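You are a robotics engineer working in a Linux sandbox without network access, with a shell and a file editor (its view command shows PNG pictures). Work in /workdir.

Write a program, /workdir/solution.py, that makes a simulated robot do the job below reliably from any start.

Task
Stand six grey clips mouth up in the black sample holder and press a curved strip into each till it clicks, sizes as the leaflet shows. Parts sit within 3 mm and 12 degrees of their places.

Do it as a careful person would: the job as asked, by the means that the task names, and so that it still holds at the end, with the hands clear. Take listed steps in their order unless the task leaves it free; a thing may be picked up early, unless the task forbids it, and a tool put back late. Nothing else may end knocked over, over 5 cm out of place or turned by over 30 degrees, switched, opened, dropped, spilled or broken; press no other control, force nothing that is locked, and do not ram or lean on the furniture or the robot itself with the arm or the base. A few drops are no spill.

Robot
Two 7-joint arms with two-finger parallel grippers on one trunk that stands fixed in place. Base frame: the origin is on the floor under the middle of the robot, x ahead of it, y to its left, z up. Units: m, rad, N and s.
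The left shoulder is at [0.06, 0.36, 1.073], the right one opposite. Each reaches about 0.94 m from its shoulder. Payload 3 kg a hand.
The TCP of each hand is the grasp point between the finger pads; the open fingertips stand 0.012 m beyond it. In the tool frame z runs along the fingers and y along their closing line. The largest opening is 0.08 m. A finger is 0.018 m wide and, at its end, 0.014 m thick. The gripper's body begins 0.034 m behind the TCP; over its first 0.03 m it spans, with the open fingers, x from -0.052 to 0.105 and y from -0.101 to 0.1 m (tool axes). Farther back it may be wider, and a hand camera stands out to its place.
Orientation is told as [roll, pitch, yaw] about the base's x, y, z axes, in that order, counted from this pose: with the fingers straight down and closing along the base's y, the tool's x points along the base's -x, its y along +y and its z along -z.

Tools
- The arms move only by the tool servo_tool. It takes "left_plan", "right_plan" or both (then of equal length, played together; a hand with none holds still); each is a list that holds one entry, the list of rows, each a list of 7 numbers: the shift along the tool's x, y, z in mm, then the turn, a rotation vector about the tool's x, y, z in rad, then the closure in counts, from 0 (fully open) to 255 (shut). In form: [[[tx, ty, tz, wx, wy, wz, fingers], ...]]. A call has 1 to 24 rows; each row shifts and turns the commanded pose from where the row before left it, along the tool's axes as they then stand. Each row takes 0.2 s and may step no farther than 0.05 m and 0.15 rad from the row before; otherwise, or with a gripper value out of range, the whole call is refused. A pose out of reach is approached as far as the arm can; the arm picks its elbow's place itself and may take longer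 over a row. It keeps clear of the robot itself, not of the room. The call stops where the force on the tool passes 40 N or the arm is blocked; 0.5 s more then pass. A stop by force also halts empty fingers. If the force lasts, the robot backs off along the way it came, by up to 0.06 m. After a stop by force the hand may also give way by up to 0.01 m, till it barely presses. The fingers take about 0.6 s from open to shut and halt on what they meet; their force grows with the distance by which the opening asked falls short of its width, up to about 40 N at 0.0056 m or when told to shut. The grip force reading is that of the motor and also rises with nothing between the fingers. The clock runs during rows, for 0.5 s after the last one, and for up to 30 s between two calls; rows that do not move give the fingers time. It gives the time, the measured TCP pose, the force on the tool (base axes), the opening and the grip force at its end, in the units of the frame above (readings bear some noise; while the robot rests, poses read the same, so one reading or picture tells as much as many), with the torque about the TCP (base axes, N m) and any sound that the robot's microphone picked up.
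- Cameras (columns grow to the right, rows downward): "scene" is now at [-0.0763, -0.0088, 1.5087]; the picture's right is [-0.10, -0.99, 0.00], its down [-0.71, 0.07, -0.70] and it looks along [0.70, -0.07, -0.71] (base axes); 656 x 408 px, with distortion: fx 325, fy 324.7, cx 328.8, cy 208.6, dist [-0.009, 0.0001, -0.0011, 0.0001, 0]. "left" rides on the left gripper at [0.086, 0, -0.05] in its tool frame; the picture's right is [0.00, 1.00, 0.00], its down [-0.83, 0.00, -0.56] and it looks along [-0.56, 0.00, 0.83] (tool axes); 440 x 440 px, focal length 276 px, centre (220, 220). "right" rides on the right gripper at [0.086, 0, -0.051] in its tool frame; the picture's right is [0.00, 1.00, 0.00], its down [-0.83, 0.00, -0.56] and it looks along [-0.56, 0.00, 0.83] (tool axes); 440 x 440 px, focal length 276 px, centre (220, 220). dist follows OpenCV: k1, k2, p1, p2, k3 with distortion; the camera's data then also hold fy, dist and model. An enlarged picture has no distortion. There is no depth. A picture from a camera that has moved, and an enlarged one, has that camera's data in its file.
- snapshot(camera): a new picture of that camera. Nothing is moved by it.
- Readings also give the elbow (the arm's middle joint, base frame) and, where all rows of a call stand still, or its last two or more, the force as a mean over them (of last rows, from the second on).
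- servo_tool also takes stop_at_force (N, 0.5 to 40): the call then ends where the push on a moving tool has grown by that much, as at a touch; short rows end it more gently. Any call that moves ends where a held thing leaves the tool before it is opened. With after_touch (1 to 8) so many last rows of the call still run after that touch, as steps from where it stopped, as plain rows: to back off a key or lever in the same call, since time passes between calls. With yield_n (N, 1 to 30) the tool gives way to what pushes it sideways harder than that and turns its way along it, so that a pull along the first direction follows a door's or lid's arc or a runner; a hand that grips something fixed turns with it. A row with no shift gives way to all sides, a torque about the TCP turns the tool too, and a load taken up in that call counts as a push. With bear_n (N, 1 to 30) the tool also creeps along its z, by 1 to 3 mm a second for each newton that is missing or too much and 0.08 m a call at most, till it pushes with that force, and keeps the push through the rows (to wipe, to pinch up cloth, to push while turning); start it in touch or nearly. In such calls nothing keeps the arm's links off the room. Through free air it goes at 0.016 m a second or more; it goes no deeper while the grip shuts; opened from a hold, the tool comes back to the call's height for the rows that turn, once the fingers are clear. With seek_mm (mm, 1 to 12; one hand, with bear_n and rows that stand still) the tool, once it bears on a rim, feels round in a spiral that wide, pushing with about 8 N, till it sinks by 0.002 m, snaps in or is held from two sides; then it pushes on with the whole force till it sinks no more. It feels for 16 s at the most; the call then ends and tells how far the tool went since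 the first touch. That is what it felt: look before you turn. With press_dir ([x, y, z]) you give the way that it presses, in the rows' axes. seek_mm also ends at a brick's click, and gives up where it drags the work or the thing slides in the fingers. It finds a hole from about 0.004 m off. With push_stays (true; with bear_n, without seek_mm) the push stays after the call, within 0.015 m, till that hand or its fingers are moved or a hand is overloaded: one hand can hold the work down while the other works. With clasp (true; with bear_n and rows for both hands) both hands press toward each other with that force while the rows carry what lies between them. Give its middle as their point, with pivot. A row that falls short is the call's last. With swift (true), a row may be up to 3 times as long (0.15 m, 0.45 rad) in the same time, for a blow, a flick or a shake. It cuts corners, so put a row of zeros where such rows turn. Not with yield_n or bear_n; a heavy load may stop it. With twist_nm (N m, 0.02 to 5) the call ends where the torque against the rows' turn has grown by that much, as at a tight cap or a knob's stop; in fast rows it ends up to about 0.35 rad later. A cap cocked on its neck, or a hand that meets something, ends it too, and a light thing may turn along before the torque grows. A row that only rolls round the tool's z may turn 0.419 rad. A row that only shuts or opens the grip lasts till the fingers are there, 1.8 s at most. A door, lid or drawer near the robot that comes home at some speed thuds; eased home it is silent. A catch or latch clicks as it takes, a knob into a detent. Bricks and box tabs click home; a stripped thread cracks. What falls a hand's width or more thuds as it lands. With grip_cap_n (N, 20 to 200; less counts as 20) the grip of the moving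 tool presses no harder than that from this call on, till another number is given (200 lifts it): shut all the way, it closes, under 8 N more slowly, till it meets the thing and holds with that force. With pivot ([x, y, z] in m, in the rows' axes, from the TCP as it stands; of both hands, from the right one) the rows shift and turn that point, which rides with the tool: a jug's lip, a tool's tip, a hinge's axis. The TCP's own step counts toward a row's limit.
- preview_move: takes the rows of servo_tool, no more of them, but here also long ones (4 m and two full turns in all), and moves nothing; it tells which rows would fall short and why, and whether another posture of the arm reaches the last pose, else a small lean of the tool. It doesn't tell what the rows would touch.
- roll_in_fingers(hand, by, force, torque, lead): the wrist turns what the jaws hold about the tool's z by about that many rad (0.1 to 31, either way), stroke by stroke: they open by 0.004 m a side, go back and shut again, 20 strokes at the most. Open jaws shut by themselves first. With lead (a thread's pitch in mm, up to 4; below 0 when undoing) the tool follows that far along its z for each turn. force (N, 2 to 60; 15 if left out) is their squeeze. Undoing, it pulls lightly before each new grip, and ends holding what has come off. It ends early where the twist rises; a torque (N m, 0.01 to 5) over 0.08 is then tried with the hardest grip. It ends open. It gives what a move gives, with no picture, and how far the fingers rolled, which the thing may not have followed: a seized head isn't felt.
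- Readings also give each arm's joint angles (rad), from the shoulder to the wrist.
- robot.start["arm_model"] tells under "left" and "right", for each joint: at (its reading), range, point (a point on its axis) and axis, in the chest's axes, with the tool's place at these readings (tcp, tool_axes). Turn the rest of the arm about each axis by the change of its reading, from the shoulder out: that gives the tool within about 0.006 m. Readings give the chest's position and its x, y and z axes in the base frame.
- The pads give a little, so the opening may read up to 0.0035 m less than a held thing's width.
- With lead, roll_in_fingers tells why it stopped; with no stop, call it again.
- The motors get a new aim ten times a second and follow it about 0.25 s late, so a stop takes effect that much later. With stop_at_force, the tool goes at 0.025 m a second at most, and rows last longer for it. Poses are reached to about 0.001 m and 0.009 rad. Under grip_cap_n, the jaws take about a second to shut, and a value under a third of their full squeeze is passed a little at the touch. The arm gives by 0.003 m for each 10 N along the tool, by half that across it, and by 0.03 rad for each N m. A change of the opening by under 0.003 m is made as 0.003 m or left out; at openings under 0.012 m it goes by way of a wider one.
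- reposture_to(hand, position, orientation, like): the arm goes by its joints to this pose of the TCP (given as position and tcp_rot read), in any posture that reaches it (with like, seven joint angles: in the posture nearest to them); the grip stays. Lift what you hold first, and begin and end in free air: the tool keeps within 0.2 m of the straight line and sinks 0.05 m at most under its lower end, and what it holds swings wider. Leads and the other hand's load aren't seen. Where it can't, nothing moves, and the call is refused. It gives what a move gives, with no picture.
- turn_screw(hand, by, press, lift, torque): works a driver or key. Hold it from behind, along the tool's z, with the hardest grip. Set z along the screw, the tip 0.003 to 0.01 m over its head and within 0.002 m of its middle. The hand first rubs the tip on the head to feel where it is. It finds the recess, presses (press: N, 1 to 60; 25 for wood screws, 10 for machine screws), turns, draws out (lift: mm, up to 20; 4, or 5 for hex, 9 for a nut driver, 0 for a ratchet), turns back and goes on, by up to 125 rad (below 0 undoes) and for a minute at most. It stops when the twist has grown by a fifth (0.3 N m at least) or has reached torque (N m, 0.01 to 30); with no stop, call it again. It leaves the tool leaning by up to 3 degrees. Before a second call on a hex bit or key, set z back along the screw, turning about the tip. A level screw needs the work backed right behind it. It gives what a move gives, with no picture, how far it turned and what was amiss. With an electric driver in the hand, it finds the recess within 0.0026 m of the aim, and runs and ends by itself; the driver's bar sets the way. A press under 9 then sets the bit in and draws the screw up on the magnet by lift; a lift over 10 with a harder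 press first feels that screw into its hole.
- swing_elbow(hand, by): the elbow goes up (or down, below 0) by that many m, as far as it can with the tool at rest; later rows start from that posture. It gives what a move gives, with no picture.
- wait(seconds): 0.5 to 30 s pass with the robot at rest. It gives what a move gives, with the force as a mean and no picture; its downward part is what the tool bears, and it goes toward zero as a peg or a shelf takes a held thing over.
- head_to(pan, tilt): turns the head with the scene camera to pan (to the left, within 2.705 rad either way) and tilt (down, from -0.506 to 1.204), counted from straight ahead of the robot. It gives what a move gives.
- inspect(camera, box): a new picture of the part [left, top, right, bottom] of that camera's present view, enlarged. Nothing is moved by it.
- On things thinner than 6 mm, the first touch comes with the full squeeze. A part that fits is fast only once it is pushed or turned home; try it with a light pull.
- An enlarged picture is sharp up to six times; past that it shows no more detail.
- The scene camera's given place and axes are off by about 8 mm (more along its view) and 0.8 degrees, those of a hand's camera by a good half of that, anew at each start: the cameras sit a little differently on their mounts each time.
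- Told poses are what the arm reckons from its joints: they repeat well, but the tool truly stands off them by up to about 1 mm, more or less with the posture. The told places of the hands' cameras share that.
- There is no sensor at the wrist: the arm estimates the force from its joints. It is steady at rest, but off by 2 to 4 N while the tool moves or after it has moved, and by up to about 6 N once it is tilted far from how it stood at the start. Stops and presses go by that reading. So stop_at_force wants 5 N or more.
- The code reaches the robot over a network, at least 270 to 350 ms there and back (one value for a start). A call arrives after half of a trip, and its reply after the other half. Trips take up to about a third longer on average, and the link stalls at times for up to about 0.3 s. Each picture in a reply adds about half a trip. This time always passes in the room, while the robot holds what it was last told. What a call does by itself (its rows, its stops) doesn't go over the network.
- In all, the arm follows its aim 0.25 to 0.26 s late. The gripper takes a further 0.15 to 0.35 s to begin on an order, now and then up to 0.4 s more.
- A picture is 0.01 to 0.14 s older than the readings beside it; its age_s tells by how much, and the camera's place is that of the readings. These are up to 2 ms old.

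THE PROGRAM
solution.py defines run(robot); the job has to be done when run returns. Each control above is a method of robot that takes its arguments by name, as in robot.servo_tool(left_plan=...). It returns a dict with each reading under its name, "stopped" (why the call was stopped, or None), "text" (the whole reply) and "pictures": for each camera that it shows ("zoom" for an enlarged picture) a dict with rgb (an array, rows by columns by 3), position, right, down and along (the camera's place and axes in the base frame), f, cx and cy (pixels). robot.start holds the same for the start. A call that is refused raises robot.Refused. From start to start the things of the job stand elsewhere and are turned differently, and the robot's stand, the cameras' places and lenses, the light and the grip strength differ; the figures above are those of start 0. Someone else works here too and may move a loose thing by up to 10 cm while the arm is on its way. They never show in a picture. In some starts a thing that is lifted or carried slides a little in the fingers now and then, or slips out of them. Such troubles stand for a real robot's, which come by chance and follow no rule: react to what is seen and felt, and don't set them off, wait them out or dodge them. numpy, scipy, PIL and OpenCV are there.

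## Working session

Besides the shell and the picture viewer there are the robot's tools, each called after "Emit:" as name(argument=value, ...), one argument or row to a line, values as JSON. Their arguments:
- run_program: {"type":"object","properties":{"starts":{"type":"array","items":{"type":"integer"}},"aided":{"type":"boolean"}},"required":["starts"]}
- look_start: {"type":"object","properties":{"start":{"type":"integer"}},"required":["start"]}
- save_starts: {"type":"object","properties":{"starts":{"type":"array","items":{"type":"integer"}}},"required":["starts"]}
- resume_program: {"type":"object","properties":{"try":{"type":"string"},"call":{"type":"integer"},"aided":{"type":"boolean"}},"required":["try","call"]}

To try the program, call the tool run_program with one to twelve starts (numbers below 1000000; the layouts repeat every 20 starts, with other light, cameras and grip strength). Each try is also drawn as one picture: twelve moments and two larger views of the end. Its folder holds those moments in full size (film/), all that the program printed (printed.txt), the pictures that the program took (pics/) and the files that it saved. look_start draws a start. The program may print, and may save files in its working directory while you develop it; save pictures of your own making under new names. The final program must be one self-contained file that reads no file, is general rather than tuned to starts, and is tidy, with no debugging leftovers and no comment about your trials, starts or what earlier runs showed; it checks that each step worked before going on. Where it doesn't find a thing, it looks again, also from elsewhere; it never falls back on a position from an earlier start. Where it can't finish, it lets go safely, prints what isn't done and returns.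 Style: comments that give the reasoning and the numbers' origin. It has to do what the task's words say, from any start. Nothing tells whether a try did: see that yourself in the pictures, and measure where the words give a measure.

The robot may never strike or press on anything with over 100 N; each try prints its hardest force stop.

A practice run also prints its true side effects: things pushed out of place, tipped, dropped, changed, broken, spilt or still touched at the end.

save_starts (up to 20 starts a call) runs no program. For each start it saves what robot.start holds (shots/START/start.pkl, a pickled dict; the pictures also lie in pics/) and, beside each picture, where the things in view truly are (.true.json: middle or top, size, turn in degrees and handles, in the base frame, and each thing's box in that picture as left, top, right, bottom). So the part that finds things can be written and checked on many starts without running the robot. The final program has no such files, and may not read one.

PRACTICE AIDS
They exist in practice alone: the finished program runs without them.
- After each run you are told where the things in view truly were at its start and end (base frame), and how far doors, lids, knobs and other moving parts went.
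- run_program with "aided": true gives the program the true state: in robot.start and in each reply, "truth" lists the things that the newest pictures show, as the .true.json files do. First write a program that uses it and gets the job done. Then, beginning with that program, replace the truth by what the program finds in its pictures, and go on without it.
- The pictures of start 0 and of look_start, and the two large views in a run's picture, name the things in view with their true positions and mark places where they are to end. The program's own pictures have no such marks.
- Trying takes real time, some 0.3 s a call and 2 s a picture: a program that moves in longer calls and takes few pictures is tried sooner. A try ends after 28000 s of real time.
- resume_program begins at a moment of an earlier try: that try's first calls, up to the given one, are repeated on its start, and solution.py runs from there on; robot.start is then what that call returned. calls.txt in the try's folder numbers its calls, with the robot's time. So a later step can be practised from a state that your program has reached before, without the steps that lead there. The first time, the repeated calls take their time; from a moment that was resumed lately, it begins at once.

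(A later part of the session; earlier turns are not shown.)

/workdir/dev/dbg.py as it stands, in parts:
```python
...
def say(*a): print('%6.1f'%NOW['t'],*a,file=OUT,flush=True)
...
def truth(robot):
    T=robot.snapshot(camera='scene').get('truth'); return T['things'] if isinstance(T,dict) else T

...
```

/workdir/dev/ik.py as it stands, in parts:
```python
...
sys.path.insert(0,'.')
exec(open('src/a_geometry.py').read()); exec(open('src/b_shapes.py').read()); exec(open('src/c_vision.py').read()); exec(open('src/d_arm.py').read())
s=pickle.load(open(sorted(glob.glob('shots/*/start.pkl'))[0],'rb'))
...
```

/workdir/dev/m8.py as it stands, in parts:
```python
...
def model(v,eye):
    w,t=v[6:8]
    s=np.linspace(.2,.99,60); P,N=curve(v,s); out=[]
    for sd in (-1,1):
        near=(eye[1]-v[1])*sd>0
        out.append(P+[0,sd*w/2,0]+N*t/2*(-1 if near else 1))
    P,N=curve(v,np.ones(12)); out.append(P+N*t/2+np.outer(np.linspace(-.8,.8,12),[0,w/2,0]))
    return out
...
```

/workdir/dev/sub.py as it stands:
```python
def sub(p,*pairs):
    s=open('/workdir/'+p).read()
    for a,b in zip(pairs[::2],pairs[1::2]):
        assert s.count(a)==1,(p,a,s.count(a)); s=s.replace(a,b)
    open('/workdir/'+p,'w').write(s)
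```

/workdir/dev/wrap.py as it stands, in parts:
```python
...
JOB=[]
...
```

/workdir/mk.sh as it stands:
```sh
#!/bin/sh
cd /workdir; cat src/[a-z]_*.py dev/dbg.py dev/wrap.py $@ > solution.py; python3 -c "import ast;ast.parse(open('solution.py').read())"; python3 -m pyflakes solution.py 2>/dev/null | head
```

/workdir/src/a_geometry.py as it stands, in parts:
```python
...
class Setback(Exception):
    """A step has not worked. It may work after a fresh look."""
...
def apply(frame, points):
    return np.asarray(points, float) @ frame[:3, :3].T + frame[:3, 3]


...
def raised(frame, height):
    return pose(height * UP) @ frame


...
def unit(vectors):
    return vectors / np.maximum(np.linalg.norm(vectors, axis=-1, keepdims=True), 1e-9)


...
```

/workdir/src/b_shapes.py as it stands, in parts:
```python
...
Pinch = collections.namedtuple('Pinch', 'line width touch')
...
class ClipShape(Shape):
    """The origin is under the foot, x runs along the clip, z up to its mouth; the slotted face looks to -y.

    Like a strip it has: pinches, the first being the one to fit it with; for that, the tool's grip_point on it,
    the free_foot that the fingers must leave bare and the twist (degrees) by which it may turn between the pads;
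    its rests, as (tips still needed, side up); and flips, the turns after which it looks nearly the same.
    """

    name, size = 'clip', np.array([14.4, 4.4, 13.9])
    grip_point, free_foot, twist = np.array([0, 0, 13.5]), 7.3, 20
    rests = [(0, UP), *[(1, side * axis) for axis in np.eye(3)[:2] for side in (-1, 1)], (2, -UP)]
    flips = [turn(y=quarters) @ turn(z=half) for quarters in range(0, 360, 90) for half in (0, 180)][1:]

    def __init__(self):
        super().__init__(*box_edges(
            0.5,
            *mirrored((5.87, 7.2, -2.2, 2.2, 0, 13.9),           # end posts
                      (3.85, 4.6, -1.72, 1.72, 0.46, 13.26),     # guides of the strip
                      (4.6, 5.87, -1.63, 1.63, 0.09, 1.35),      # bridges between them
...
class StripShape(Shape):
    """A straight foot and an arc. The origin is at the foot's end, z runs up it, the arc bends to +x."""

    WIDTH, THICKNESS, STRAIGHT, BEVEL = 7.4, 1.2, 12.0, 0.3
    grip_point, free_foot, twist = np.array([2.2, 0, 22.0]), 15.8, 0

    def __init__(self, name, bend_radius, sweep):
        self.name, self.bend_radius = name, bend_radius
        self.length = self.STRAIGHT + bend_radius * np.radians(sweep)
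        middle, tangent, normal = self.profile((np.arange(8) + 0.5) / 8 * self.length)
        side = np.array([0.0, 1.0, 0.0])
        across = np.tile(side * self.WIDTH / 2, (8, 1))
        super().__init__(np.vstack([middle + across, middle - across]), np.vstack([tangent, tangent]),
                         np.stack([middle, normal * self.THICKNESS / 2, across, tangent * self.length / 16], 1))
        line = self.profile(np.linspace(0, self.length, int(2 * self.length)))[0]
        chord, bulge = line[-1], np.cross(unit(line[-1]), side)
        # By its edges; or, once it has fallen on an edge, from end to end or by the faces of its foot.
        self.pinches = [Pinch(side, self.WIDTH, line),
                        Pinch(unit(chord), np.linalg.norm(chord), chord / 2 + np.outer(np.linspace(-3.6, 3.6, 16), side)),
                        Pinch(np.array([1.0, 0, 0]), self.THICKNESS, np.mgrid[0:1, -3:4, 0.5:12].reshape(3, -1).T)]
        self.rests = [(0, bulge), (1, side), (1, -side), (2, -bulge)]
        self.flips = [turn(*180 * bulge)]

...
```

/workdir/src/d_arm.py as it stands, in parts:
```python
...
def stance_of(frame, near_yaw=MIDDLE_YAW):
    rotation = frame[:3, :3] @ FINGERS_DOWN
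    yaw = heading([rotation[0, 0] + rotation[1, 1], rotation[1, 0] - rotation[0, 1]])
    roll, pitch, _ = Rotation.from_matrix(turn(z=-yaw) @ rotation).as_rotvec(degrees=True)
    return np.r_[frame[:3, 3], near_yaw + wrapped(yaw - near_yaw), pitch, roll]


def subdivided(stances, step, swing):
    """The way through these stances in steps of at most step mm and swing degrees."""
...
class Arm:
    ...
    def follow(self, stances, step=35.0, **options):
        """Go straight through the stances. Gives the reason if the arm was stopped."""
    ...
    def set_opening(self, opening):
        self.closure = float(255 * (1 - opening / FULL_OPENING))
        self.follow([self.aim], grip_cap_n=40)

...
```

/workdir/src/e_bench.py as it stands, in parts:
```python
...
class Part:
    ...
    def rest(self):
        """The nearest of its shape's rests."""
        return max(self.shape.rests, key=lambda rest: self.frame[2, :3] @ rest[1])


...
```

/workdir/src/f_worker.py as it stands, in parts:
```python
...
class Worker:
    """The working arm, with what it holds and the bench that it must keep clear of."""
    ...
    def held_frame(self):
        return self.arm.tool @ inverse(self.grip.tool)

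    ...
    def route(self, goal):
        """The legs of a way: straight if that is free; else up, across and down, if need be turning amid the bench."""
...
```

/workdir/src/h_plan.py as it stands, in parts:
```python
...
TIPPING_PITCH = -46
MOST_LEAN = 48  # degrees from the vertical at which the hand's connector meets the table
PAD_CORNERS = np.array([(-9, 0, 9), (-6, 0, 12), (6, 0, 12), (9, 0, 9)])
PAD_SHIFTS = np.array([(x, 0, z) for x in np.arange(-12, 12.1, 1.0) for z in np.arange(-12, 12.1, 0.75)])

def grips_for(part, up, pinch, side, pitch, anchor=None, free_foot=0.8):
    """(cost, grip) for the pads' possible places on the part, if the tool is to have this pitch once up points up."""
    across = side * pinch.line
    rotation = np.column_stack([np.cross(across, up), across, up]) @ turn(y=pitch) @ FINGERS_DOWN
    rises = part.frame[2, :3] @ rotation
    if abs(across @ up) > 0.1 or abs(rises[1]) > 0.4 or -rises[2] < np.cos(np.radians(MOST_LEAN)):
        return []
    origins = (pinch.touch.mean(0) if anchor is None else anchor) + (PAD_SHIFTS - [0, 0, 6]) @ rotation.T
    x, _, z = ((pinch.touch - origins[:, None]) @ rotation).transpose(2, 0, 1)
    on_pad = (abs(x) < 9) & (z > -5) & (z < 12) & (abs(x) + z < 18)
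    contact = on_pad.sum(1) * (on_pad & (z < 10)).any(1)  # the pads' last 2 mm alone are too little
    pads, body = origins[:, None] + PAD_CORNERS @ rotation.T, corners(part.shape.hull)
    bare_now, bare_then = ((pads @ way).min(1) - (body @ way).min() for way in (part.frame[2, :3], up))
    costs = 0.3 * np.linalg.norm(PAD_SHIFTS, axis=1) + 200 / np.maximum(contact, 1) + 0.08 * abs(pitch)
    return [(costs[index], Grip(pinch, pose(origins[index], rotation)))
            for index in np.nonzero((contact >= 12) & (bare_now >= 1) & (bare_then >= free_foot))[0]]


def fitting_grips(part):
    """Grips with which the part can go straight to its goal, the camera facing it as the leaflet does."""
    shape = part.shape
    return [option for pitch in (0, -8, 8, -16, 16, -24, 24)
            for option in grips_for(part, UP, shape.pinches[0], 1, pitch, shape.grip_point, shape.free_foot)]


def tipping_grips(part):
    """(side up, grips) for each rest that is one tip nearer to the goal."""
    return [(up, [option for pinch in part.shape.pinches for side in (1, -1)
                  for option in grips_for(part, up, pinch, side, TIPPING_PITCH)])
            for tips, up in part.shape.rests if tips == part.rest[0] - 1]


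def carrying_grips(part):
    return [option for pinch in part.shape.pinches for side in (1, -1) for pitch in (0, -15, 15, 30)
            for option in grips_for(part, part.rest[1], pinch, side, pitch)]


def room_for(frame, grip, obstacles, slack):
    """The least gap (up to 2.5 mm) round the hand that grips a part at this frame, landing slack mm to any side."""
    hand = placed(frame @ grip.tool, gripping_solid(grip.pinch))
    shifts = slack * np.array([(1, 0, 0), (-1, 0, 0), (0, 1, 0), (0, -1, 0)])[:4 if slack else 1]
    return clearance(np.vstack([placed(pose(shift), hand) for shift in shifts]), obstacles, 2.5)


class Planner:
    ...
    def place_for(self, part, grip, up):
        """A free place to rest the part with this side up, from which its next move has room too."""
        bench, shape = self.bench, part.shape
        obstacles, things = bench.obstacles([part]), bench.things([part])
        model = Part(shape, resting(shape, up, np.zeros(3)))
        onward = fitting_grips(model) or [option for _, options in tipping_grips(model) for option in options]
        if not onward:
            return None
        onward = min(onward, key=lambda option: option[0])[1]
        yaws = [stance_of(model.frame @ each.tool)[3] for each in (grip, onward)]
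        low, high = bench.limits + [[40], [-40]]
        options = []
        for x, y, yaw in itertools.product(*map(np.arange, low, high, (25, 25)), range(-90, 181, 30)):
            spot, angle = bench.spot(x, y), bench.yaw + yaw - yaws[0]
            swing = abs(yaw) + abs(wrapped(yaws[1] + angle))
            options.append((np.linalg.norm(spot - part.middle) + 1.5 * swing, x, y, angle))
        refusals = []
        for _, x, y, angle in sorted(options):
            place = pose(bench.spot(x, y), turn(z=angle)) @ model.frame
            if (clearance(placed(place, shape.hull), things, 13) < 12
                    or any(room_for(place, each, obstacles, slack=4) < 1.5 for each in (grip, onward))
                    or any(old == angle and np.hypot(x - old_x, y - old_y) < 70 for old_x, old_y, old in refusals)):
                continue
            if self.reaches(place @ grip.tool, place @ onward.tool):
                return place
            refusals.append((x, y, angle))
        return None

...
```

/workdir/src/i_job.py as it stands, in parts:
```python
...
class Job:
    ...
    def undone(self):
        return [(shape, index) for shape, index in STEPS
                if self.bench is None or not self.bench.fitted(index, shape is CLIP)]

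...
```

```bash
cd /workdir; cat src/i_job.py; cat dev/dbg.py dev/wrap.py
```

```text
# ---------------------------------------------------------------------------
# The job
# ---------------------------------------------------------------------------

# The leaflet's order: all clips from left to right, then two short, two medium and two long strips.
STEPS = [(CLIP, index) for index in range(6)] + [(STRIPS[index // 2], index) for index in range(6)]
MOST_PUSH = 38.0  # N; the arm stops itself at 40


class Job:
    def __init__(self, robot):
        self.robot, self.arm = robot, Arm(robot, 'right')
        self.bench = self.worker = self.planner = None
        self.unsure = True  # whether there may be parts that are not known

    def prepare(self):
        idle = Arm(self.robot, 'left')
        idle.go(np.array([400, 420, max(idle.aim[2], 1050), 0, 0, 0]))  # out of the way
        self.bench = find_bench(self.robot, self.arm)
        self.worker, self.planner = Worker(self.arm, self.bench), Planner(self.arm, self.bench)

    def look_at(self, index, height, radius, subjects):
        """A close picture over a socket. It is tied to the socket, which takes out the arm's and camera's errors."""
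        socket = self.bench.socket(index)
        picture = self.arm.close_up(apply(socket, height * UP), radius, self.bench.things(subjects))
        blockers = picture.blockers
        picture.blockers = np.vstack([self.arm.fingers, *[part.solid for part in self.bench.parts]])
        picture = tied(picture, SOCKET, socket)
        if support(edge_hits(SOCKET, socket, [picture])) < 0.55:
            raise Setback('the socket is not to be seen')
        picture.blockers = blockers
        return picture

    def feel_foot(self, index):
        """Stand the held part on the holder beside the socket, to learn how far it reaches below the hand."""
        bench, worker, part = self.bench, self.worker, self.worker.part
        places = [pose(bench.holder[:3, 0] * x) @ bench.goal(part.shape, index) for x in (-16, 14)]
        place = max(places, key=lambda place: min(worker.gap([stance_of(raised(place, 4) @ worker.grip.tool)]), 1))
        worker.travel(stance_of(raised(place, 12) @ worker.grip.tool))
        if worker.lower(22) > 21:
            raise Setback(f'the {part.shape.name} is not felt in the fingers')
        self.arm.shift(-1.5 * UP)  # the stop has backed off a little
        part.frame = worker.held_frame
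        worker.note_held(raised(part.frame, bench.holder[2, 3] - part.bottom))

    def hover(self, index, target, subjects):
        """Bring the held part over its socket and see how it truly sits in the fingers. Gives the picture.

        A picture leaves open where along the line of sight the part is; the height found by touch settles that.
        """
        worker, part = self.worker, self.worker.part
        line, twist = worker.grip.pinch.line, part.shape.twist
        for _ in range(3):
            self.feel_foot(index)
            worker.travel(stance_of(target @ worker.grip.tool))
            part.frame = worker.held_frame
            bottom = part.bottom
            picture = self.look_at(index, bottom - self.bench.holder[2, 3], 21, [part, *subjects])
            guesses = [turned(part.frame, worker.grip.tool[:3, 3], angle * line)
                       for angle in range(-twist, twist + 1, 5)]
            spread = np.r_[np.full(3, 2.0), 0.4 * (1 - abs(line)) + (0.01 + twist / 5) * abs(line)]
            quality, part.frame = locate(part.shape, guesses, [picture], 8, spread, tries=3)
            if quality < 0.45:
                raise Setback(f'the {part.shape.name} is not seen in the fingers')
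            worker.note_held(slid(part.frame, part.frame[:3, 3], picture.eye, bottom - part.bottom))
            if abs(difference(target, part.frame)).max() < 5:
                break
        return picture

    def seen_fitted(self, part, index, picture):
        """Whether the picture shows the part at its goal. Notes where exactly it is."""
        goal = self.bench.goal(part.shape, index)
        quality, frame = locate(part.shape, [goal], [picture], 3, [1, 1, 1, 3, 3, 3])
        part.frame = slid(frame, apply(frame, part.shape.middle), picture.eye, goal[2, 3] - frame[2, 3])
        error = abs(difference(goal, frame))
        return quality > 0.55 and error[:3].max() < 3.5 and error[3:].max() < 10

    def leave_fitted(self, index):
        """Let go of the part at its goal and check that it stays there."""
        part = self.worker.part
        part.frame = self.bench.goal(part.shape, index)
        self.worker.release(25)
        picture = self.look_at(index, min(part.shape.middle[2], 16), min(part.shape.radius + 9, 30), [part])
        if not self.seen_fitted(part, index, picture):
            raise Setback(f'the {part.shape.name} does not stand as it should')
        part.socket = index

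    def stand_clip(self, index):
        worker, goal = self.worker, self.bench.goal(CLIP, index)
        for _ in range(4):
            self.hover(index, raised(goal, SOCKET_HEIGHT + 4), [])
            tool = raised(goal, SOCKET_HEIGHT + 2) @ worker.grip.tool
            self.arm.go(stance_of(tool))
            worker.align(tool, inverse(worker.grip.tool)[:3, 3], np.array([0.55, 0.55, 1.2]))
            worker.lower(SOCKET_HEIGHT + 8)
            if worker.held_frame[2, 3] - goal[2, 3] > 2:
                self.arm.seek(SEEK_PUSH, 3)
            worker.check_load()
            if worker.held_frame[2, 3] - goal[2, 3] < 2:
                return self.leave_fitted(index)
        raise Setback('the clip does not go into its socket')

    def enter_clip(self, mouth, roll):
        """Thread the held strip into the mouth (a frame). Tells whether it got down to the catch.

        The slot is only 0.3 mm wider than the strip, less than the arm's scatter. So the strip is rolled, one
        corner dips in and slides up to its guide, and then the other drops in. The clip's slotted face is 4 mm
        taller than the band across its back. The strip is laid against that face, which leads it past the band.
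        """
        worker, arm = self.worker, self.arm

        def tool(x, y, z, angle=0):
            return mouth @ pose([x, y * np.sign(roll), z], turn(x=angle)) @ worker.grip.tool

        def feel(*steps):
            arm.follow([stance_of(tool(*step)) + trim for step in steps], step=1.5, stop_at_force=TOUCH + 2)
            return mouth[2, 3] - worker.held_frame[2, 3]

        start = tool(0.3, 1, 3, roll)
        arm.go(stance_of(start), step=4)
        worker.align(start, inverse(worker.grip.tool)[:3, 3], np.array([0.55, 0.55, 1]))
        trim = arm.aim - stance_of(start)
        if all(feel((0.3, before, -1.5, roll), (0.3, after, -1.5, roll), (0.3, after, -3.5, roll)) < 1.5
               for before, after in ((1, -1.5), (-1.5, -2.5))):
            return False
        feel((0.3, 0, -3.5), (-1, 0, -3.5))
        if feel((-1, 0, -8)) < 6 and feel((-2, 0, -3.5), (-2, 0, -8)) < 6:
            return False
        return feel((-0.3, 0, -8), (-0.3, 0, -18)) > 9.9

    def press_home(self):
        """Push harder step by step till the click is heard.

        The arm gives sideways under the push, by up to 4 mm. Each step takes that back, to keep the push straight.
        """
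        arm, start = self.arm, self.arm.tool[:2, 3]
        for _ in range(16):
            if arm.heard_snap or arm.force[2] > MOST_PUSH or arm.shift([*(start - arm.tool[:2, 3]), -2], step=1.2):
                break
        return arm.heard_snap

    def press_strip(self, index):
        bench, worker = self.bench, self.worker
        strip, clip, socket = worker.part, bench.fitted(index, clip=True), bench.socket(index)
        for roll, offset in ((7, 0), (7, 0.5), (-7, 0), (-7, -0.5)):
            # From 9 mm over the clip, the strip's end is seen clear of the holder's back edge.
            picture = self.hover(index, raised(socket, CLIP.size[2] + 9), [clip])
            picture.blockers = np.vstack([picture.blockers, strip.solid])
            if not self.seen_fitted(clip, index, picture):
                bench.parts.remove(clip)
                raise Setback('the clip is no longer in its socket')
            mouth = pose(apply(clip.frame, [0, offset, CLIP.size[2]]), socket[:3, :3])
            if self.enter_clip(mouth, roll) and self.press_home():
                return self.leave_fitted(index)
            worker.check_load()
            self.arm.follow([at_height(self.arm.aim, self.arm.tool[2, 3] + 16)], step=3)
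        raise Setback('the strip does not click into its clip')

    def choose(self, shape, goal, failures):
        """(part, grip, place) of the next move. Parts in the way of the row go first, lying ones last.

        After repeated failures the fingers get more room, where that can be had.
        """
        row = placed(self.bench.holder, boxes((-16, 16, -120, 120, 4, 40)))
        parts = sorted(self.bench.loose(shape), key=lambda part: (
            clearance(part.solid, row) > 0, part.rest[0], np.linalg.norm(part.middle - goal[:3, 3])))
        for slack, part in itertools.product(sorted({1.5 * min(failures, 3), 0}, reverse=True), parts):
            if move := self.planner.next_move(part, goal, slack):
                return part, *move
        raise Setback(f'no {shape.name} is found that the hand can take')

    def advance(self, shape, index, failures):
        """Move one part a step towards this socket."""
        bench, worker, goal = self.bench, self.worker, self.bench.goal(shape, index)
        if self.unsure or not bench.loose(shape):
            survey(worker)
            self.unsure = False
        part, grip, place = self.choose(shape, goal, failures)
        try:
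            worker.pick(part, grip)
            if place is not goal:
                worker.put(place)
            elif shape is CLIP:
                self.stand_clip(index)
            else:
                self.press_strip(index)
        except Setback:
            self.let_go()
            bench.parts.remove(part)
            raise

    def let_go(self):
        """Free the hand: lay down what it still holds, and lift it."""
        worker, arm = self.worker, self.arm
        arm.follow([at_height(arm.aim, arm.tool[2, 3] + 15)], step=5)
        if worker.part and arm.opening > 0.5:
            worker.part.frame = worker.held_frame
            place = worker.part.slot
            if place is None:
                place = self.planner.place_for(worker.part, worker.grip, worker.part.rest[1])
            if place is not None:
                worker.put(place)
        worker.part = worker.grip = None
        arm.set_opening(30)

    def undone(self):
        return [(shape, index) for shape, index in STEPS
                if self.bench is None or not self.bench.fitted(index, shape is CLIP)]

    def work(self):
        failures = collections.Counter()
        for _ in range(80):
            if not self.undone():
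                return
            step = self.undone()[0]
            try:
                self.advance(*step, failures[step])
            except Setback:
                failures[step] += 1
                self.unsure = True
                if failures[step] > 6:
                    raise

    def withdraw(self):
        if self.bench:
            self.arm.follow([at_height(self.arm.aim, max(self.arm.aim[2], self.bench.height + 220))])


def run(robot):
    job = Job(robot)
    try:
        job.prepare()
        job.work()
    except (Setback, robot.Refused) as trouble:
        print('Stopped:', trouble)
    job.withdraw()
    for shape, index in job.undone():
        print(f'Not done: the {shape.name} at place {index + 1} from the left.')
import pickle
LOG=[]
OUT=open('out.txt','w')
np.set_printoptions(suppress=True,linewidth=200,precision=2)
NOW={'t':0,'setbacks':0}
LAST={'q':None}
class Abort(BaseException): pass
MAX_SETBACKS,MAX_TIME=5,2200
def say(*a): print('%6.1f'%NOW['t'],*a,file=OUT,flush=True)
def note(name,**kw): LOG.append(dict(name=name,t=NOW['t'],**kw))
_enlarge=Arm.enlarge
def _enl(self,*a,**k):
    import sys
    p=_enlarge(self,*a,**k); f=sys._getframe(1)
    while f.f_code.co_name in("close_up","<listcomp>","<genexpr>","view","look_at","w"): f=f.f_back
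    p.entry=dict(name=f.f_code.co_name,t=NOW['t'],side=self.side,rgb=p.rgb.astype(np.uint8),told=p.told,frame=p.frame,focal=p.focal,centre=p.centre,blockers=p.blockers,drawn=[],tool=self.tool,opening=self.opening,text='',fits=[])
    LOG.append(p.entry); return p
Arm.enlarge=_enl
_read=Arm._read
def _rd(self,reply):
    _read(self,reply); NOW['t']=reply['time']
    if reply.get('stopped'): say('STOP',self.side,self.tool[:3,3],self.force,reply['stopped'][30:95])
    if reply.get('heard'): say('HEARD',reply['heard'])
    if NOW['t']>MAX_TIME: raise Abort('time')
Arm._read=_rd
_reaches=Arm.reaches
def _rch(self,stances):
    r=_reaches(self,stances)
    if not r: say('unreachable',np.round(stances[-1]))
    return r
Arm.reaches=_rch
def _mark(p,shape,frame,q):
    if hasattr(p,'entry'):
        p.entry['drawn']=p.entry['drawn'][-3:]+[p.outline(shape,frame)[1]]; p.entry['text']+=' %.2f'%q; p.entry['frame']=p.frame
        p.entry['fits'].append((getattr(shape,'name','thing'),frame,p.frame,p.blockers))
_locate=locate
def locate(shape,frames,pictures,*a,**k):
    r=_locate(shape,frames,pictures,*a,**k); LAST['q']=round(float(r[0]),2)
    for p in pictures: _mark(p,shape,r[1],r[0])
    return r
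_recognise=recognise
def recognise(shape,frames,pictures,*a,**k):
    r=_recognise(shape,frames,pictures,*a,**k); m=max(r,key=lambda m:m.evidence)
    LAST['q']='%.2f/%.0f rival %.0f n=%d'%(m.support,m.evidence,max([o.evidence for o in r if angle_between(o.frame,m.frame)>30],default=0),len(pictures))
    for p in pictures: _mark(tied(p,shape,m.frame),shape,m.frame,m.support)
    return r
_init=Setback.__init__
def _si(self,*a):
    _init(self,*a); say('SETBACK',*a,'q',LAST['q']); NOW['setbacks']+=1
    if NOW['setbacks']>=MAX_SETBACKS: raise Abort('setbacks')
Setback.__init__=_si
def save(): pickle.dump(LOG,open('log.pkl','wb'))
def truth(robot):
    T=robot.snapshot(camera='scene').get('truth'); return T['things'] if isinstance(T,dict) else T

_go=Arm.go
def _g(self,*stances,**k):
    try: return _go(self,*stances,**k)
    finally:
        if abs(self.stance-stances[-1]).max()>2.5: say('OFF',self.stance,'want',stances[-1],self.reply[self.side+'_joint angles'],self.opening,self.reply['text'][-200:].replace('\n',' ') if self.reply['stopped'] is None else '')
Arm.go=_g

import functools,traceback,time as _time
def _fmt(p): 
    f=p.frame; return f"{p.shape.name} at {p.middle} up={f[2,:3]} yaw={heading(f[:3,0]):.0f}"
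def trace(owner,name,before=None,after=None):
    fn=getattr(owner,name) if owner else globals()[name]
    def w(*a,**k):
        if before: say(name,before(*a,**k))
        t0=_time.process_time(); r=fn(*a,**k)
        if after: say(name,'->',after(r,*a,**k),'(%.1fs)'%(_time.process_time()-t0))
        return r
    if owner: setattr(owner,name,w)
    else: globals()[name]=w
trace(None,'examine',after=lambda r,w,p,s:f"{p} => {_fmt(r) if r else None} q={LAST.get('m')}")
_mp=match_parts
def match_parts(bench,shapes,pictures,spot,leaning):
    r=_mp(bench,shapes,pictures,spot,leaning)
    if r:
        m=max(r,key=lambda m:m.evidence); LAST['m']='%.2f/%.0f rival %.0f n=%d%s'%(m.support,m.evidence,max([o.evidence for o in r if angle_between(o.frame,m.frame)>30 or o.shape is not m.shape],default=0),len(pictures),' lean'*leaning)
        for p in pictures: _mark(tied(p,m.shape,m.frame),m.shape,m.frame,m.support)
    else: LAST['m']='nothing n=%d'%len(pictures)
    return r
trace(None,'read_rack',after=lambda r,w:[(p.shape.name[0],int(p.middle[1])) for p in w.bench.parts if p.shape is not CLIP])
trace(None,'find_bench',after=lambda B,r,A:f"{B.holder[:3,3]} yaw {B.yaw:.2f} lim {B.limits.ravel()} mount {A.mount}")
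trace(None,'grey_patches',after=lambda r,*a:len(r))
trace(Planner,'next_move',after=lambda r,s,p,g,sl:f"{_fmt(p)} slack {sl}: "+(f"w={r[0].pinch.width} pick {stance_of(p.frame@r[0].tool)} to {'GOAL' if r[1] is g else stance_of(r[1]@r[0].tool)}" if r else 'NONE'))
trace(Worker,'pick',after=lambda r,w,p,g:f"q={LAST['q']} {p.middle} w={w.arm.opening:.1f} dev {difference(g.tool,w.grip.tool)} j {w.arm.reply['right_joint angles']}")
_nh=Worker.note_held
def nh(self,frame):
    import sys
    who=sys._getframe(1).f_code.co_name
    say(who,'moved by',difference(self.held_frame,frame),'free fit',difference(frame,self.part.frame)[:3] if who=='hover' else '','q',LAST['q'],'F',self.arm.force,'w %.1f'%self.arm.opening); _nh(self,frame)
Worker.note_held=nh
trace(Worker,'align',after=lambda r,w,t,p,tol:apply(t,p)-apply(w.arm.tool,p))
trace(Worker,'lower',after=lambda r,w,d,**k:f"{r:.1f}/{d:.1f} F={w.arm.force}"+foot(w))
def foot(w):
    if not w.part: return ''
    p=apply(inverse(w.bench.holder),w.held_frame[:3,3]); p[1]-=ROW[np.argmin(abs(ROW-p[1]))]; return f" foot {p}"
JOB=[]
_sk=Arm.seek
def sk(self,*a):
    w=JOB[-1].worker; a0=self.aim.copy(); _sk(self,*a); t=self.reply['text']; say('SEEK',foot(w),'F',self.force,'stance',self.stance-a0,'|',t[:t.find('time:')].replace('\n',' ')[:400],[k for k in self.reply if not k.startswith(('left','right'))])
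    if w.part: self.close_up(w.held_frame[:3,3],14)
Arm.seek=sk
trace(Job,'press_home',after=lambda r,j:f"{r} F={j.arm.force} foot z {j.worker.held_frame[2,3]-j.bench.holder[2,3]:.1f}")
trace(Job,'seen_fitted',after=lambda r,j,p,i,pic:f"{r} {p.shape.name} {i} q={LAST['q']} {difference(j.bench.goal(p.shape,i),p.frame)}")
_run=run
def run(robot):
    try: _run(robot)
    except Abort as a: say('ABORT',a)
    except Exception: say(traceback.format_exc()); raise
    finally: say('END'); save()

import io,base64
class _P(pickle.Pickler):
    def persistent_id(self,o):
        if isinstance(o,Shape): return ('shape',SHAPES.index(o))
        if o is _P.robot: return ('robot',0)
        if isinstance(o,type) and o.__name__ in ('Job','Arm','Worker','Planner','Bench','Part','Grip','Pinch'): return ('class',o.__name__)
class _U(pickle.Unpickler):
    def persistent_load(self,k): return SHAPES[k[1]] if k[0]=='shape' else _P.robot if k[0]=='robot' else globals()[k[1]]
def dump_state(job):
    _P.robot=job.robot; r=job.arm.reply; job.arm.reply={k:v for k,v in r.items() if k!='pictures'}
    b=io.BytesIO(); _P(b).dump(job); job.arm.reply=r; note('state',state=b.getvalue())
def load_state(robot,data):
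    _P.robot=robot; return _U(io.BytesIO(base64.b64decode(data))).load()
_adv=Job.advance
def adv(self,*a):
    JOB[:]=[self]; dump_state(self); say('== STEP',a[0].name,a[1]); return _adv(self,*a)
Job.advance=adv

_fo=Arm.follow
def fo(self,*a,**k):
    import sys
    r=_fo(self,*a,**k)
    if sys._getframe(1).f_code.co_name=='feel': say('  feel',foot(JOB[-1].worker),'roll %.1f'%self.stance[5],'F',self.force,'STOPPED' if r else '')
    return r
Arm.follow=fo
trace(Job,'enter_clip',after=lambda r,j,m,roll:(r,j.arm.close_up(m[:3,3],14) and ''))
_sh=Arm.shift
def sh(self,*a,**k):
    import sys
    r=_sh(self,*a,**k)
    if sys._getframe(1).f_code.co_name=='press_home': say('  press',foot(JOB[-1].worker),'F',self.force,'pitch %.1f'%self.stance[4],'STOPPED' if r else '')
    return r
Arm.shift=sh
trace(Arm,'swing_elbow',after=lambda r,a,h:(h,a.reply['right_joint angles']))
```

```bash
cd /workdir; cat dev/res.py; cat dev/p_strip.py; cat dev/sum.sh; cat dev/sub.py; ls dev runs | tail -80; grep -h SETBACK runs/02[5-9]*/out.txt runs/03*/out.txt | head -30
```

```text
# usage: res.py run time [extra files]: builds a solution.py that goes on from the state saved at that time
import sys,pickle,base64,subprocess,re
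run,t=sys.argv[1],float(sys.argv[2])
S=min((l for l in pickle.load(open(f'runs/{run}/log.pkl','rb')) if l['name']=='state'),key=lambda l:abs(l['t']-t))
open('/tmp/state.py','w').write(f'''
STATE={base64.b64encode(S['state'])!r}
_jinit=Job.__init__
def _ji(self,robot): self.__dict__.update(load_state(robot,STATE).__dict__); self.worker.__dict__.update(); NOW['t']={S['t']}
Job.__init__=_ji
Job.prepare=lambda self:None
''')
subprocess.run(['./mk.sh','/tmp/state.py',*sys.argv[3:]])
print('state at',S['t'])
L=open(f'runs/{run}/calls.txt').read().split('\n')
for l in L:
    m=re.search(r'([\d.]+) s',l)
    if m and abs(float(m.group(1))-S['t'])<2.5: print(l[:120])
import glob
for f in sorted(glob.glob('src/[a-z]_*.py')): exec(open(f).read())
np.set_printoptions(precision=2,suppress=True,linewidth=200)
for s in STRIPS:
    print(s.name,[ (round(p.width,1),len(p.touch)) for p in s.pinches], (corners(s.hull)@s.pinches[1].line).min(),(corners(s.hull)@s.pinches[1].line).max())
    for tips,up in s.rests:
        m=Part(s,resting(s,up,np.zeros(3)))
        print('  rest',tips,up,'fit',len(fitting_grips(m)),'tip',[(len(o),{round(g.pinch.width) for _,g in o}) for _,o in tipping_grips(m)],'carry',{round(g.pinch.width) for _,g in carrying_grips(m)})
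#!/bin/sh
for d in runs/$1_*; do echo "--- $d $(grep -c 'enter_clip.*True' $d/out.txt)/$(grep -c 'enter_clip' $d/out.txt) entries; snap F: $(grep press_home $d/out.txt | sed 's/.*-> //; s/F=\[.* \([-0-9.]*\) *\] foot z/\1/; s/True //; s/(.*//' | tr '\n' '|')"
grep  "SETBACK\|ABORT\|HEARD [^s]\|swing_el.*-150\|Traceback\|Error\|NONE\|passed 40" $d/out.txt | cut -c1-170; cat $d/printed.txt; done
def sub(p,*pairs):
    s=open('/workdir/'+p).read()
    for a,b in zip(pairs[::2],pairs[1::2]):
        assert s.count(a)==1,(p,a,s.count(a)); s=s.replace(a,b)
    open('/workdir/'+p,'w').write(s)
v1.py
v10.py
v11.py
v12.py
v13.py
v14.py
v15.py
v16.py
v17.py
v18.py
v19.py
v2.py
v20.py
v3.py
v4.py
v5.py
v6.py
v7.py
v8.py
v9.py
vis0.py
wrap.py
x0.npy
x_reach.py

runs:
002_start1
003_start0
004_start0
005_start0
006_start0
007_start0
008_start0
009_start0
009_start11
010_start0
011_start0
012_start0
013_start0
014_start12
014_start13
014_start15
014_start18
014_start19
014_start2
014_start3
014_start4
014_start5
014_start8
015_start0
016_start20
016_start21
017_start0
018_start0
019_start1
019_start3
020_start1
020_start3
021_start1
022_start1
023_start1
024_start1
025_start2
025_start4
025_start6
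025_start9
026_start9
027_start9
028_start9
029_start14
029_start15
029_start18
029_start19
029_start9
030_start0
030_start3
030_start5
030_start7
030_start8
030_start9
 350.0 SETBACK the right arm was stopped: stopped in row 9 (right hand): the held thing left the tool; the commanded pose is now the measured one q 0.91
 327.7 SETBACK the clip does not come up q 0.9
 369.9 SETBACK the clip does not come up q 0.91
 412.4 SETBACK the clip has slipped q 0.92
 456.7 SETBACK the right arm was stopped: stopped in row 10 (right hand): the held thing left the tool; the commanded pose is now the measured one q 0.9
 540.9 SETBACK the right arm does not get to its place q 0.92
 366.2 SETBACK the right arm was stopped: stopped in row 24 (right hand): the held thing left the tool; the commanded pose is now the measured one q 0.92
 269.6 SETBACK the clip is no longer where it was q 0.04
 439.7 SETBACK the clip is no longer where it was q 0.87
 530.9 SETBACK the clip is no longer where it was q 0.92
 557.6 SETBACK the clip is no longer where it was q 0.92
 583.1 SETBACK the clip is no longer where it was q 0.9
 609.8 SETBACK the clip is no longer where it was q 0.9
 347.5 SETBACK the right arm was stopped: stopped in row 10 (right hand): the held thing left the tool; the commanded pose is now the measured one q 0.87
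 282.4 SETBACK the right arm was stopped: stopped in row 21 (right hand): the held thing left the tool; the commanded pose is now the measured one q 0.8
 398.1 SETBACK there is no free way for the hand q 0.79
 212.6 SETBACK the right arm was stopped: stopped in row 3 (right hand): the held thing left the tool; the commanded pose is now the measured one q 0.79
```

```bash
cd /workdir/dev; cat > /tmp/e.py <<'EOF'
from sub import sub
sub('src/b_shapes.py',
"""    the free_foot that the fingers must leave bare and the twist (degrees) by which it may turn between the pads;
    its rests, as (tips still needed, side up); and flips, the turns after which it looks nearly the same.
""",
"""    the free_foot that the fingers must leave bare and the twist (degrees) by which it may turn between the pads;
    its rests, as (tips still needed, side up), and the fall that it may have onto one of them;
    and flips, the turns after which it looks nearly the same.
""",
"""    grip_point, free_foot, twist = np.array([0, 0, 13.5]), 7.3, 20
""","""    grip_point, free_foot, twist, fall = np.array([0, 0, 13.5]), 7.3, 20, 0.0
""",
"""    grip_point, free_foot, twist = np.array([2.2, 0, 22.0]), 15.8, 0
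""","""    grip_point, free_foot, twist, fall = np.array([2.2, 0, 22.0]), 15.8, 0, 7.0
""",
"""                        Pinch(unit(chord), np.linalg.norm(chord), chord / 2 + np.outer(np.linspace(-3.6, 3.6, 16), side)),
""","""                        Pinch(unit(chord), np.linalg.norm(chord) + 0.8,
                              chord / 2 + np.outer(np.linspace(-3.6, 3.6, 24), side)),
""")
sub('src/h_plan.py',
"anchor=None, free_foot=0.8):","free_foot, anchor=None):",
"""    costs = 0.3 * np.linalg.norm(PAD_SHIFTS, axis=1) + 200 / np.maximum(contact, 1) + 0.08 * abs(pitch)
""","""    costs = (0.3 * np.linalg.norm(PAD_SHIFTS, axis=1) + 200 / np.maximum(contact, 1) + 0.08 * abs(pitch)
             + 4 * np.maximum(-bare_then, 0))
""",
"shape.grip_point, shape.free_foot)]","shape.free_foot, shape.grip_point)]",
"side, TIPPING_PITCH)])","side, TIPPING_PITCH, OFF_TABLE - part.shape.fall)])",
"grips_for(part, part.rest[1], pinch, side, pitch)]","grips_for(part, part.rest[1], pinch, side, pitch, OFF_TABLE)]",
"""MOST_LEAN = 48""","""OFF_TABLE = 0.8  # how far the fingertips stay over the table
MOST_LEAN = 48""",
"""        yaws = [stance_of(model.frame @ each.tool)[3] for each in (grip, onward)]
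""","""        yaws = [stance_of(model.frame @ each.tool)[3] for each in (grip, onward)]
        fall = max(OFF_TABLE - apply(model.frame @ grip.tool, PAD_CORNERS)[:, 2].min(), 0)
""",
"""                    or any(room_for(place, each, obstacles, slack=4) < 1.5 for each in (grip, onward))
""","""                    or room_for(raised(place, fall), grip, obstacles, slack=4) < 1.5
                    or room_for(place, onward, obstacles, slack=4) < 1.5
""")
EOF
PYTHONPATH=. python3 /tmp/e.py; cd ..; python3 dev/p_strip.py; grep -n "STEP" runs/030_start0/out.txt
```

```text
short strip [(7.4, 75), (np.float64(36.0), 24), (1.2, 84)] -0.2276261100643411 35.63147038218134
  rest 0 [-0.93  0.    0.38] fit 42 tip [] carry {7}
  rest 1 [0. 1. 0.] fit 0 tip [(1, {36})] carry {1, 36}
  rest 1 [-0. -1. -0.] fit 0 tip [(1, {36})] carry {1, 36}
  rest 2 [ 0.93 -0.   -0.38] fit 0 tip [(37, {36}), (37, {36})] carry {36, 7}
medium strip [(7.4, 101), (np.float64(46.3), 24), (1.2, 84)] -0.3020970252080089 46.00185294991169
  rest 0 [-0.86  0.    0.5 ] fit 310 tip [] carry {7}
  rest 1 [0. 1. 0.] fit 0 tip [(1, {46})] carry {1, 46}
  rest 1 [-0. -1. -0.] fit 0 tip [(1, {46})] carry {1, 46}
  rest 2 [ 0.86 -0.   -0.5 ] fit 0 tip [(83, {46}), (83, {46})] carry {46, 7}
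long strip [(7.4, 139), (np.float64(60.4), 24), (1.2, 84)] -0.3877327888553775 60.26958704398081
  rest 0 [-0.76  0.    0.65] fit 756 tip [] carry {7}
  rest 1 [0. 1. 0.] fit 0 tip [(1, {60})] carry {1, 60}
  rest 1 [-0. -1. -0.] fit 0 tip [(1, {60})] carry {1, 60}
  rest 2 [ 0.76 -0.   -0.65] fit 0 tip [(160, {60}), (160, {60})] carry {60, 7}
2:  14.1 == STEP clip 0
23: 155.1 == STEP clip 1
30: 180.8 == STEP clip 1
43: 216.7 == STEP clip 2
58: 252.3 == STEP clip 3
71: 287.4 == STEP clip 4
84: 331.1 == STEP clip 5
91: 350.4 == STEP clip 5
100: 396.0 == STEP clip 5
107: 426.2 == STEP clip 5
120: 465.1 == STEP short strip 0
146: 512.6 == STEP short strip 1
173: 560.2 == STEP medium strip 2
193: 600.7 == STEP medium strip 3
216: 648.8 == STEP long strip 4
239: 695.9 == STEP long strip 5
```

```bash
cd /workdir; cat > dev/x_drop.py <<'EOF'

# dev only: make the held part fall once per step, at a share of its first way
MAX_SETBACKS,MAX_TIME=14,3000
import random
DROPPED=set()
def _truth_line(robot,kind):
    try:
        for t in truth(robot) or []:
            if kind in t['name']: say('   truth',{k:(np.round(np.array(v)*1000,1).tolist() if k in('middle','size','top') else v) for k,v in t.items() if k in('name','middle','size','turn','top')})
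    except Exception as e: say('no truth',e)
_tr=Worker.travel
def tr(self,goal):
    job=JOB[-1] if JOB else None
    if self.part and job:
        shape,index=job.undone()[0]; key=(shape.name.split()[-1],index)
        if key in DROPS and key not in DROPPED:
            DROPPED.add(key); legs=self.route(goal); way=subdivided([self.arm.aim,*sum(legs,[])],3,2)
            n=max(1,int(DROPS[key]*(len(way)-1))); self.arm.follow(way[1:n+1:4]+[way[n]])
            say('INJECT drop at',self.held_frame[:3,3]-self.bench.holder[:3,3])
            self.arm.set_opening(self.grip.pinch.width+4); self.arm.set_opening(0)
            raise Setback('injected')
    return _tr(self,goal)
Worker.travel=tr
EOF
cat > /tmp/d.py <<'EOF'

DROPS={('strip',0):0.5,('strip',2):0.6,('strip',4):0.7}
EOF
python3 dev/res.py 030_start0 465.1 dev/x_drop.py /tmp/d.py
```

```text
state at 465.1
311 463.5 s servo_tool
312 465.1 s servo_tool
313 465.6 s inspect
314 466.2 s preview_move
315 466.6 s preview_move
```

Emit:
resume_program(
  try="030_start0",
  call=313,
  aided=true,
)

```text
start 0: the program ran to its end; ended at 717 s after 157 calls; force stops 1, the hardest at 40 N; side effects: none; picture: runs/031_start0/film.png
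truly, at the start (base frame, m): upright grey clip middle [0.615, -0.061, 0.747], turned -35.0 degrees; upright grey clip middle [0.778, -0.183, 0.747], turned 175.0 degrees; upright grey clip middle [0.77, -0.33, 0.747], turned 154.0 degrees; upright grey clip middle [0.723, -0.235, 0.755], turned 146.0 degrees; upright grey clip middle [0.599, -0.03, 0.747], turned -23.0 degrees; upright grey clip middle [0.577, -0.065, 0.747], turned 138.0 degrees; short sample strip middle [0.812, -0.254, 0.762], turned -90.0 degrees; short sample strip middle [0.812, -0.146, 0.762], turned -90.0 degrees; medium sample strip middle [0.817, -0.29, 0.765], turned -90.0 degrees; medium sample strip middle [0.817, -0.182, 0.765], turned -90.0 degrees; long sample strip middle [0.825, -0.11, 0.768], turned -90.0 degrees; long sample strip middle [0.825, -0.218, 0.768], turned -90.0 degrees; white sample box right lid wing middle [0.48, 0.152, 0.741], turned to 0.0 degrees (shut 90.0, open 0.0); white sample box lid middle [0.595, 0.155, 0.741], turned to 0.0 degrees (shut 90.0, open 0.0); white sample box lid flap middle [0.595, 0.059, 0.741], turned to 0.0 degrees (shut 90.0, open 0.0); white sample box right back ear middle [0.47, 0.256, 0.741], turned to 0.0 degrees (shut 90.0, open 0.0)
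truly, at the end (base frame, m): upright grey clip middle [0.71, -0.182, 0.755], turned -90.0 degrees; upright grey clip middle [0.71, -0.146, 0.755], turned -90.0 degrees; upright grey clip middle [0.71, -0.218, 0.755], turned -90.0 degrees; upright grey clip middle [0.71, -0.11, 0.755], turned -90.0 degrees; upright grey clip middle [0.71, -0.29, 0.755], turned -89.0 degrees; upright grey clip middle [0.71, -0.254, 0.755], turned -90.0 degrees; short sample strip middle [0.716, -0.11, 0.766], turned -90.0 degrees; short sample strip middle [0.767, -0.135, 0.746], turned 147.0 degrees; medium sample strip middle [0.817, -0.29, 0.765], turned -90.0 degrees; medium sample strip middle [0.817, -0.182, 0.765], turned -90.0 degrees; long sample strip middle [0.825, -0.11, 0.768], turned -90.0 degrees; long sample strip middle [0.825, -0.218, 0.768], turned -90.0 degrees; leaflet middle [0.944, -0.23, 0.873], turned -90.0 degrees; white sample box right front ear middle [0.469, 0.469, 0.741], turned to -0.0 degrees (shut 90.0, open 0.0); white sample box right side middle [0.469, 0.362, 0.741], turned to 0.0 degrees (shut 90.0, open 0.0); white sample box lid flap middle [0.595, 0.059, 0.741], turned to 0.0 degrees (shut 90.0, open 0.0)
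truly, parts that move: white sample box right lid wing turns from 90 (shut) to 0 (open) degrees: 0 at the start, 0 to 0 on the way, 0 at the end; white sample box lid turns from 90 (shut) to 0 (open) degrees: 0 at the start, 0 to 0 on the way, 0 at the end; white sample box lid flap turns from 90 (shut) to 0 (open) degrees: 0 at the start, 0 to 0 on the way, 0 at the end; white sample box right back ear turns from 90 (shut) to 0 (open) degrees: 0 at the start, 0 to 0 on the way, 0 at the end; white sample box right front ear turns from 90 (shut) to 0 (open) degrees: -0 at the start, -0 to -0 on the way, -0 at the end; white sample box right side turns from 90 (shut) to 0 (open) degrees: 0 at the start, 0 to 0 on the way, 0 at the end; white sample box front wall turns from 90 (shut) to 0 (open) degrees: -0 at the start, -0 to -0 on the way, -0 at the end; white sample box left lid wing turns from 90 (shut) to 0 (open) degrees: 0 at the start, 0 to 0 on the way, 0 at the end
Stopped: no short strip is found that the hand can take
Not done: the short strip at place 2 from the left.
Not done: the medium strip at place 3 from the left.
Not done: the medium strip at place 4 from the left.
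Not done: the long strip at place 5 from the left.
Not done: the long strip at place 6 from the left.
```

```bash
cd /workdir; cut -c1-220 runs/031_start0/out.txt | grep -v "feel \|press  \| press "
```

```text
 465.1 == STEP short strip 0
 465.1 next_move -> short strip at [ 811.27 -146.29  761.96] up=[-0.05 -0.    1.  ] yaw=0 slack 0.0: w=7.4 pick [ 809.53 -146.29  774.1     0.21   -5.     -0.  ] to GOAL (0.0s)
 472.2 align -> [0.25 0.3  0.11] (0.0s)
 474.1 lower -> 19.4/19.6 F=[ 1.2  0.8 -0.5] (0.0s)
 477.1 pick -> q=1.0 [ 808.7  -146.51  761.96] w=6.6 dev [-0.35  0.    0.03  0.   -0.16  0.  ] j [0.887, 1.477, -1.187, 1.08, 1.311, 1.194, -0.145] (0.1s)
 479.6 INJECT drop at [42.   70.66 28.62]
 482.5 SETBACK injected q 1.0
 485.9 == STEP short strip 0
 491.0 read_rack -> [('l', -110), ('m', -182), ('l', -218), ('s', -254), ('m', -290)] (0.7s)
 494.7 grey_patches -> 2 (0.3s)
 527.7 examine -> [ 775.29 -118.7   744.35] => short strip at [ 775.33 -119.05  745.13] up=[ 0.95 -0.04 -0.3 ] yaw=45 q=0.85/160 rival 0 n=3 (18.0s)
 527.7 next_move -> short strip at [ 811.66 -254.29  761.96] up=[-0.05 -0.    1.  ] yaw=0 slack 1.5: w=7.4 pick [ 807.92 -254.3   773.93    0.21   -5.     -0.  ] to GOAL (0.1s)
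 538.8 align -> [0.15 0.58 0.21] (0.0s)
 540.6 lower -> 19.7/19.7 F=[1.4 0.7 0.1] (0.0s)
 543.5 pick -> q=0.99 [ 808.39 -254.52  761.96] w=6.6 dev [ 0.14  0.   -0.18  0.    0.02  0.  ] j [0.836, 1.417, -1.161, 1.258, 1.318, 1.155, -0.356] (0.1s)
 550.3 STOP right [ 694.6 -111.1  775.9] [ 1.1 -0.7  0.6]  the force on the tool changed by as much as was asked; the comma
 550.3 lower -> 12.7/22.0 F=[ 1.1 -0.7  0.6] foot [-16.05  -0.7   -0.29] (0.0s)
 551.5 feel_foot moved by [0.  0.  0.3 0.  0.  0. ] free fit  q 0.99 F [ 0.9 -0.7  3.2] w 6.6
 554.6 hover moved by [1.41 0.03 0.03 0.45 0.   0.01] free fit [-0.38 -0.    0.25] q 1.0 F [-0.2  0.2  0.1] w 6.6
 554.6 seen_fitted -> True clip 0 q=0.8 [ 0.11  0.19  0.   -0.05  0.1   0.2 ] (0.0s)
 556.6 align -> [ 0.33 -0.05 -0.13] (0.0s)
 564.7 STOP right [ 709.1 -110.9  778.7] [ 0.1 -0.5  0.5]  the force on the tool changed by as much as was asked; the comma
 564.7 enter_clip -> (np.True_, '') (0.0s)
 575.6 HEARD snap
 575.6 press_home -> True F=[ 4.1  0.8 24.9] foot z 0.7 (0.0s)
 580.3 seen_fitted -> True short strip 0 q=0.99 [ 0.45 -0.15  0.    0.07 -1.21  0.13] (0.0s)
 580.3 == STEP short strip 1
 580.3 next_move -> short strip at [ 775.33 -119.05  745.13] up=[ 0.95 -0.04 -0.3 ] yaw=45 slack 0.0: w=35.98513458852696 pick [ 772.82 -118.54  756.53  -39.22  -12.76    4.9 ] to [ 589.19 -131.22  756.38    0.22  -15.  
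 590.9 align -> [-0.08 -0.25 -0.11] (0.0s)
 592.8 lower -> 15.8/16.1 F=[-0.7  0.7 -0.6] (0.0s)
 596.2 SETBACK the short strip has slipped q 0.8
 599.2 == STEP short strip 1
 605.2 read_rack -> [('l', -110), ('m', -182), ('l', -218), ('s', -110), ('m', -290)] (1.1s)
 609.9 grey_patches -> 3 (0.2s)
 621.7 examine -> [ 775.46 -119.99  744.35] => short strip at [ 775.79 -120.83  745.09] up=[ 0.95 -0.03 -0.3 ] yaw=46 q=0.88/119 rival 0 n=2 (1.8s)
 621.7 next_move -> short strip at [ 775.79 -120.83  745.09] up=[ 0.95 -0.03 -0.3 ] yaw=46 slack 1.5: NONE (0.8s)
 621.7 next_move -> short strip at [ 775.79 -120.83  745.09] up=[ 0.95 -0.03 -0.3 ] yaw=46 slack 0: w=35.98513458852696 pick [ 769.09 -116.83  756.2   -39.12    1.45    4.78] to [ 583.91 -131.24  755.99    0.22    0.    
 636.1 align -> [-0.23  0.6   0.57] (0.0s)
 637.8 lower -> 15.6/15.4 F=[-0.4  0.6  0.2] (0.0s)
 641.6 SETBACK the short strip has slipped q 0.65
 644.5 == STEP short strip 1
 650.5 read_rack -> [('l', -110), ('m', -182), ('l', -218), ('s', -110), ('m', -290)] (1.3s)
 655.3 grey_patches -> 2 (0.2s)
 689.3 examine -> [ 764.79 -135.6   744.35] => short strip at [ 766.92 -135.44  742.11] up=[ 0.95 -0.03 -0.3 ] yaw=52 q=0.90/187 rival 0 n=3 lean (37.3s)
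 689.3 next_move -> short strip at [ 766.92 -135.44  742.11] up=[ 0.95 -0.03 -0.3 ] yaw=52 slack 3.0: NONE (0.8s)
 689.3 next_move -> short strip at [ 766.92 -135.44  742.11] up=[ 0.95 -0.03 -0.3 ] yaw=52 slack 0: NONE (0.3s)
 689.3 SETBACK no short strip is found that the hand can take q 0.63/44 rival 0 n=3
 689.3 == STEP short strip 1
 689.3 next_move -> short strip at [ 766.92 -135.44  742.11] up=[ 0.95 -0.03 -0.3 ] yaw=52 slack 4.5: NONE (0.8s)
 689.3 next_move -> short strip at [ 766.92 -135.44  742.11] up=[ 0.95 -0.03 -0.3 ] yaw=52 slack 0: NONE (0.3s)
 689.3 SETBACK no short strip is found that the hand can take q 0.63/44 rival 0 n=3
 689.3 == STEP short strip 1
 689.3 next_move -> short strip at [ 766.92 -135.44  742.11] up=[ 0.95 -0.03 -0.3 ] yaw=52 slack 4.5: NONE (0.8s)
 689.3 next_move -> short strip at [ 766.92 -135.44  742.11] up=[ 0.95 -0.03 -0.3 ] yaw=52 slack 0: NONE (0.3s)
 689.3 SETBACK no short strip is found that the hand can take q 0.63/44 rival 0 n=3
 689.3 == STEP short strip 1
 689.3 next_move -> short strip at [ 766.92 -135.44  742.11] up=[ 0.95 -0.03 -0.3 ] yaw=52 slack 4.5: NONE (0.8s)
 689.3 next_move -> short strip at [ 766.92 -135.44  742.11] up=[ 0.95 -0.03 -0.3 ] yaw=52 slack 0: NONE (0.3s)
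 689.3 SETBACK no short strip is found that the hand can take q 0.63/44 rival 0 n=3
 689.3 == STEP short strip 1
 689.3 next_move -> short strip at [ 766.92 -135.44  742.11] up=[ 0.95 -0.03 -0.3 ] yaw=52 slack 4.5: NONE (0.8s)
 689.3 next_move -> short strip at [ 766.92 -135.44  742.11] up=[ 0.95 -0.03 -0.3 ] yaw=52 slack 0: NONE (0.3s)
 689.3 SETBACK no short strip is found that the hand can take q 0.63/44 rival 0 n=3
 717.2 END
```

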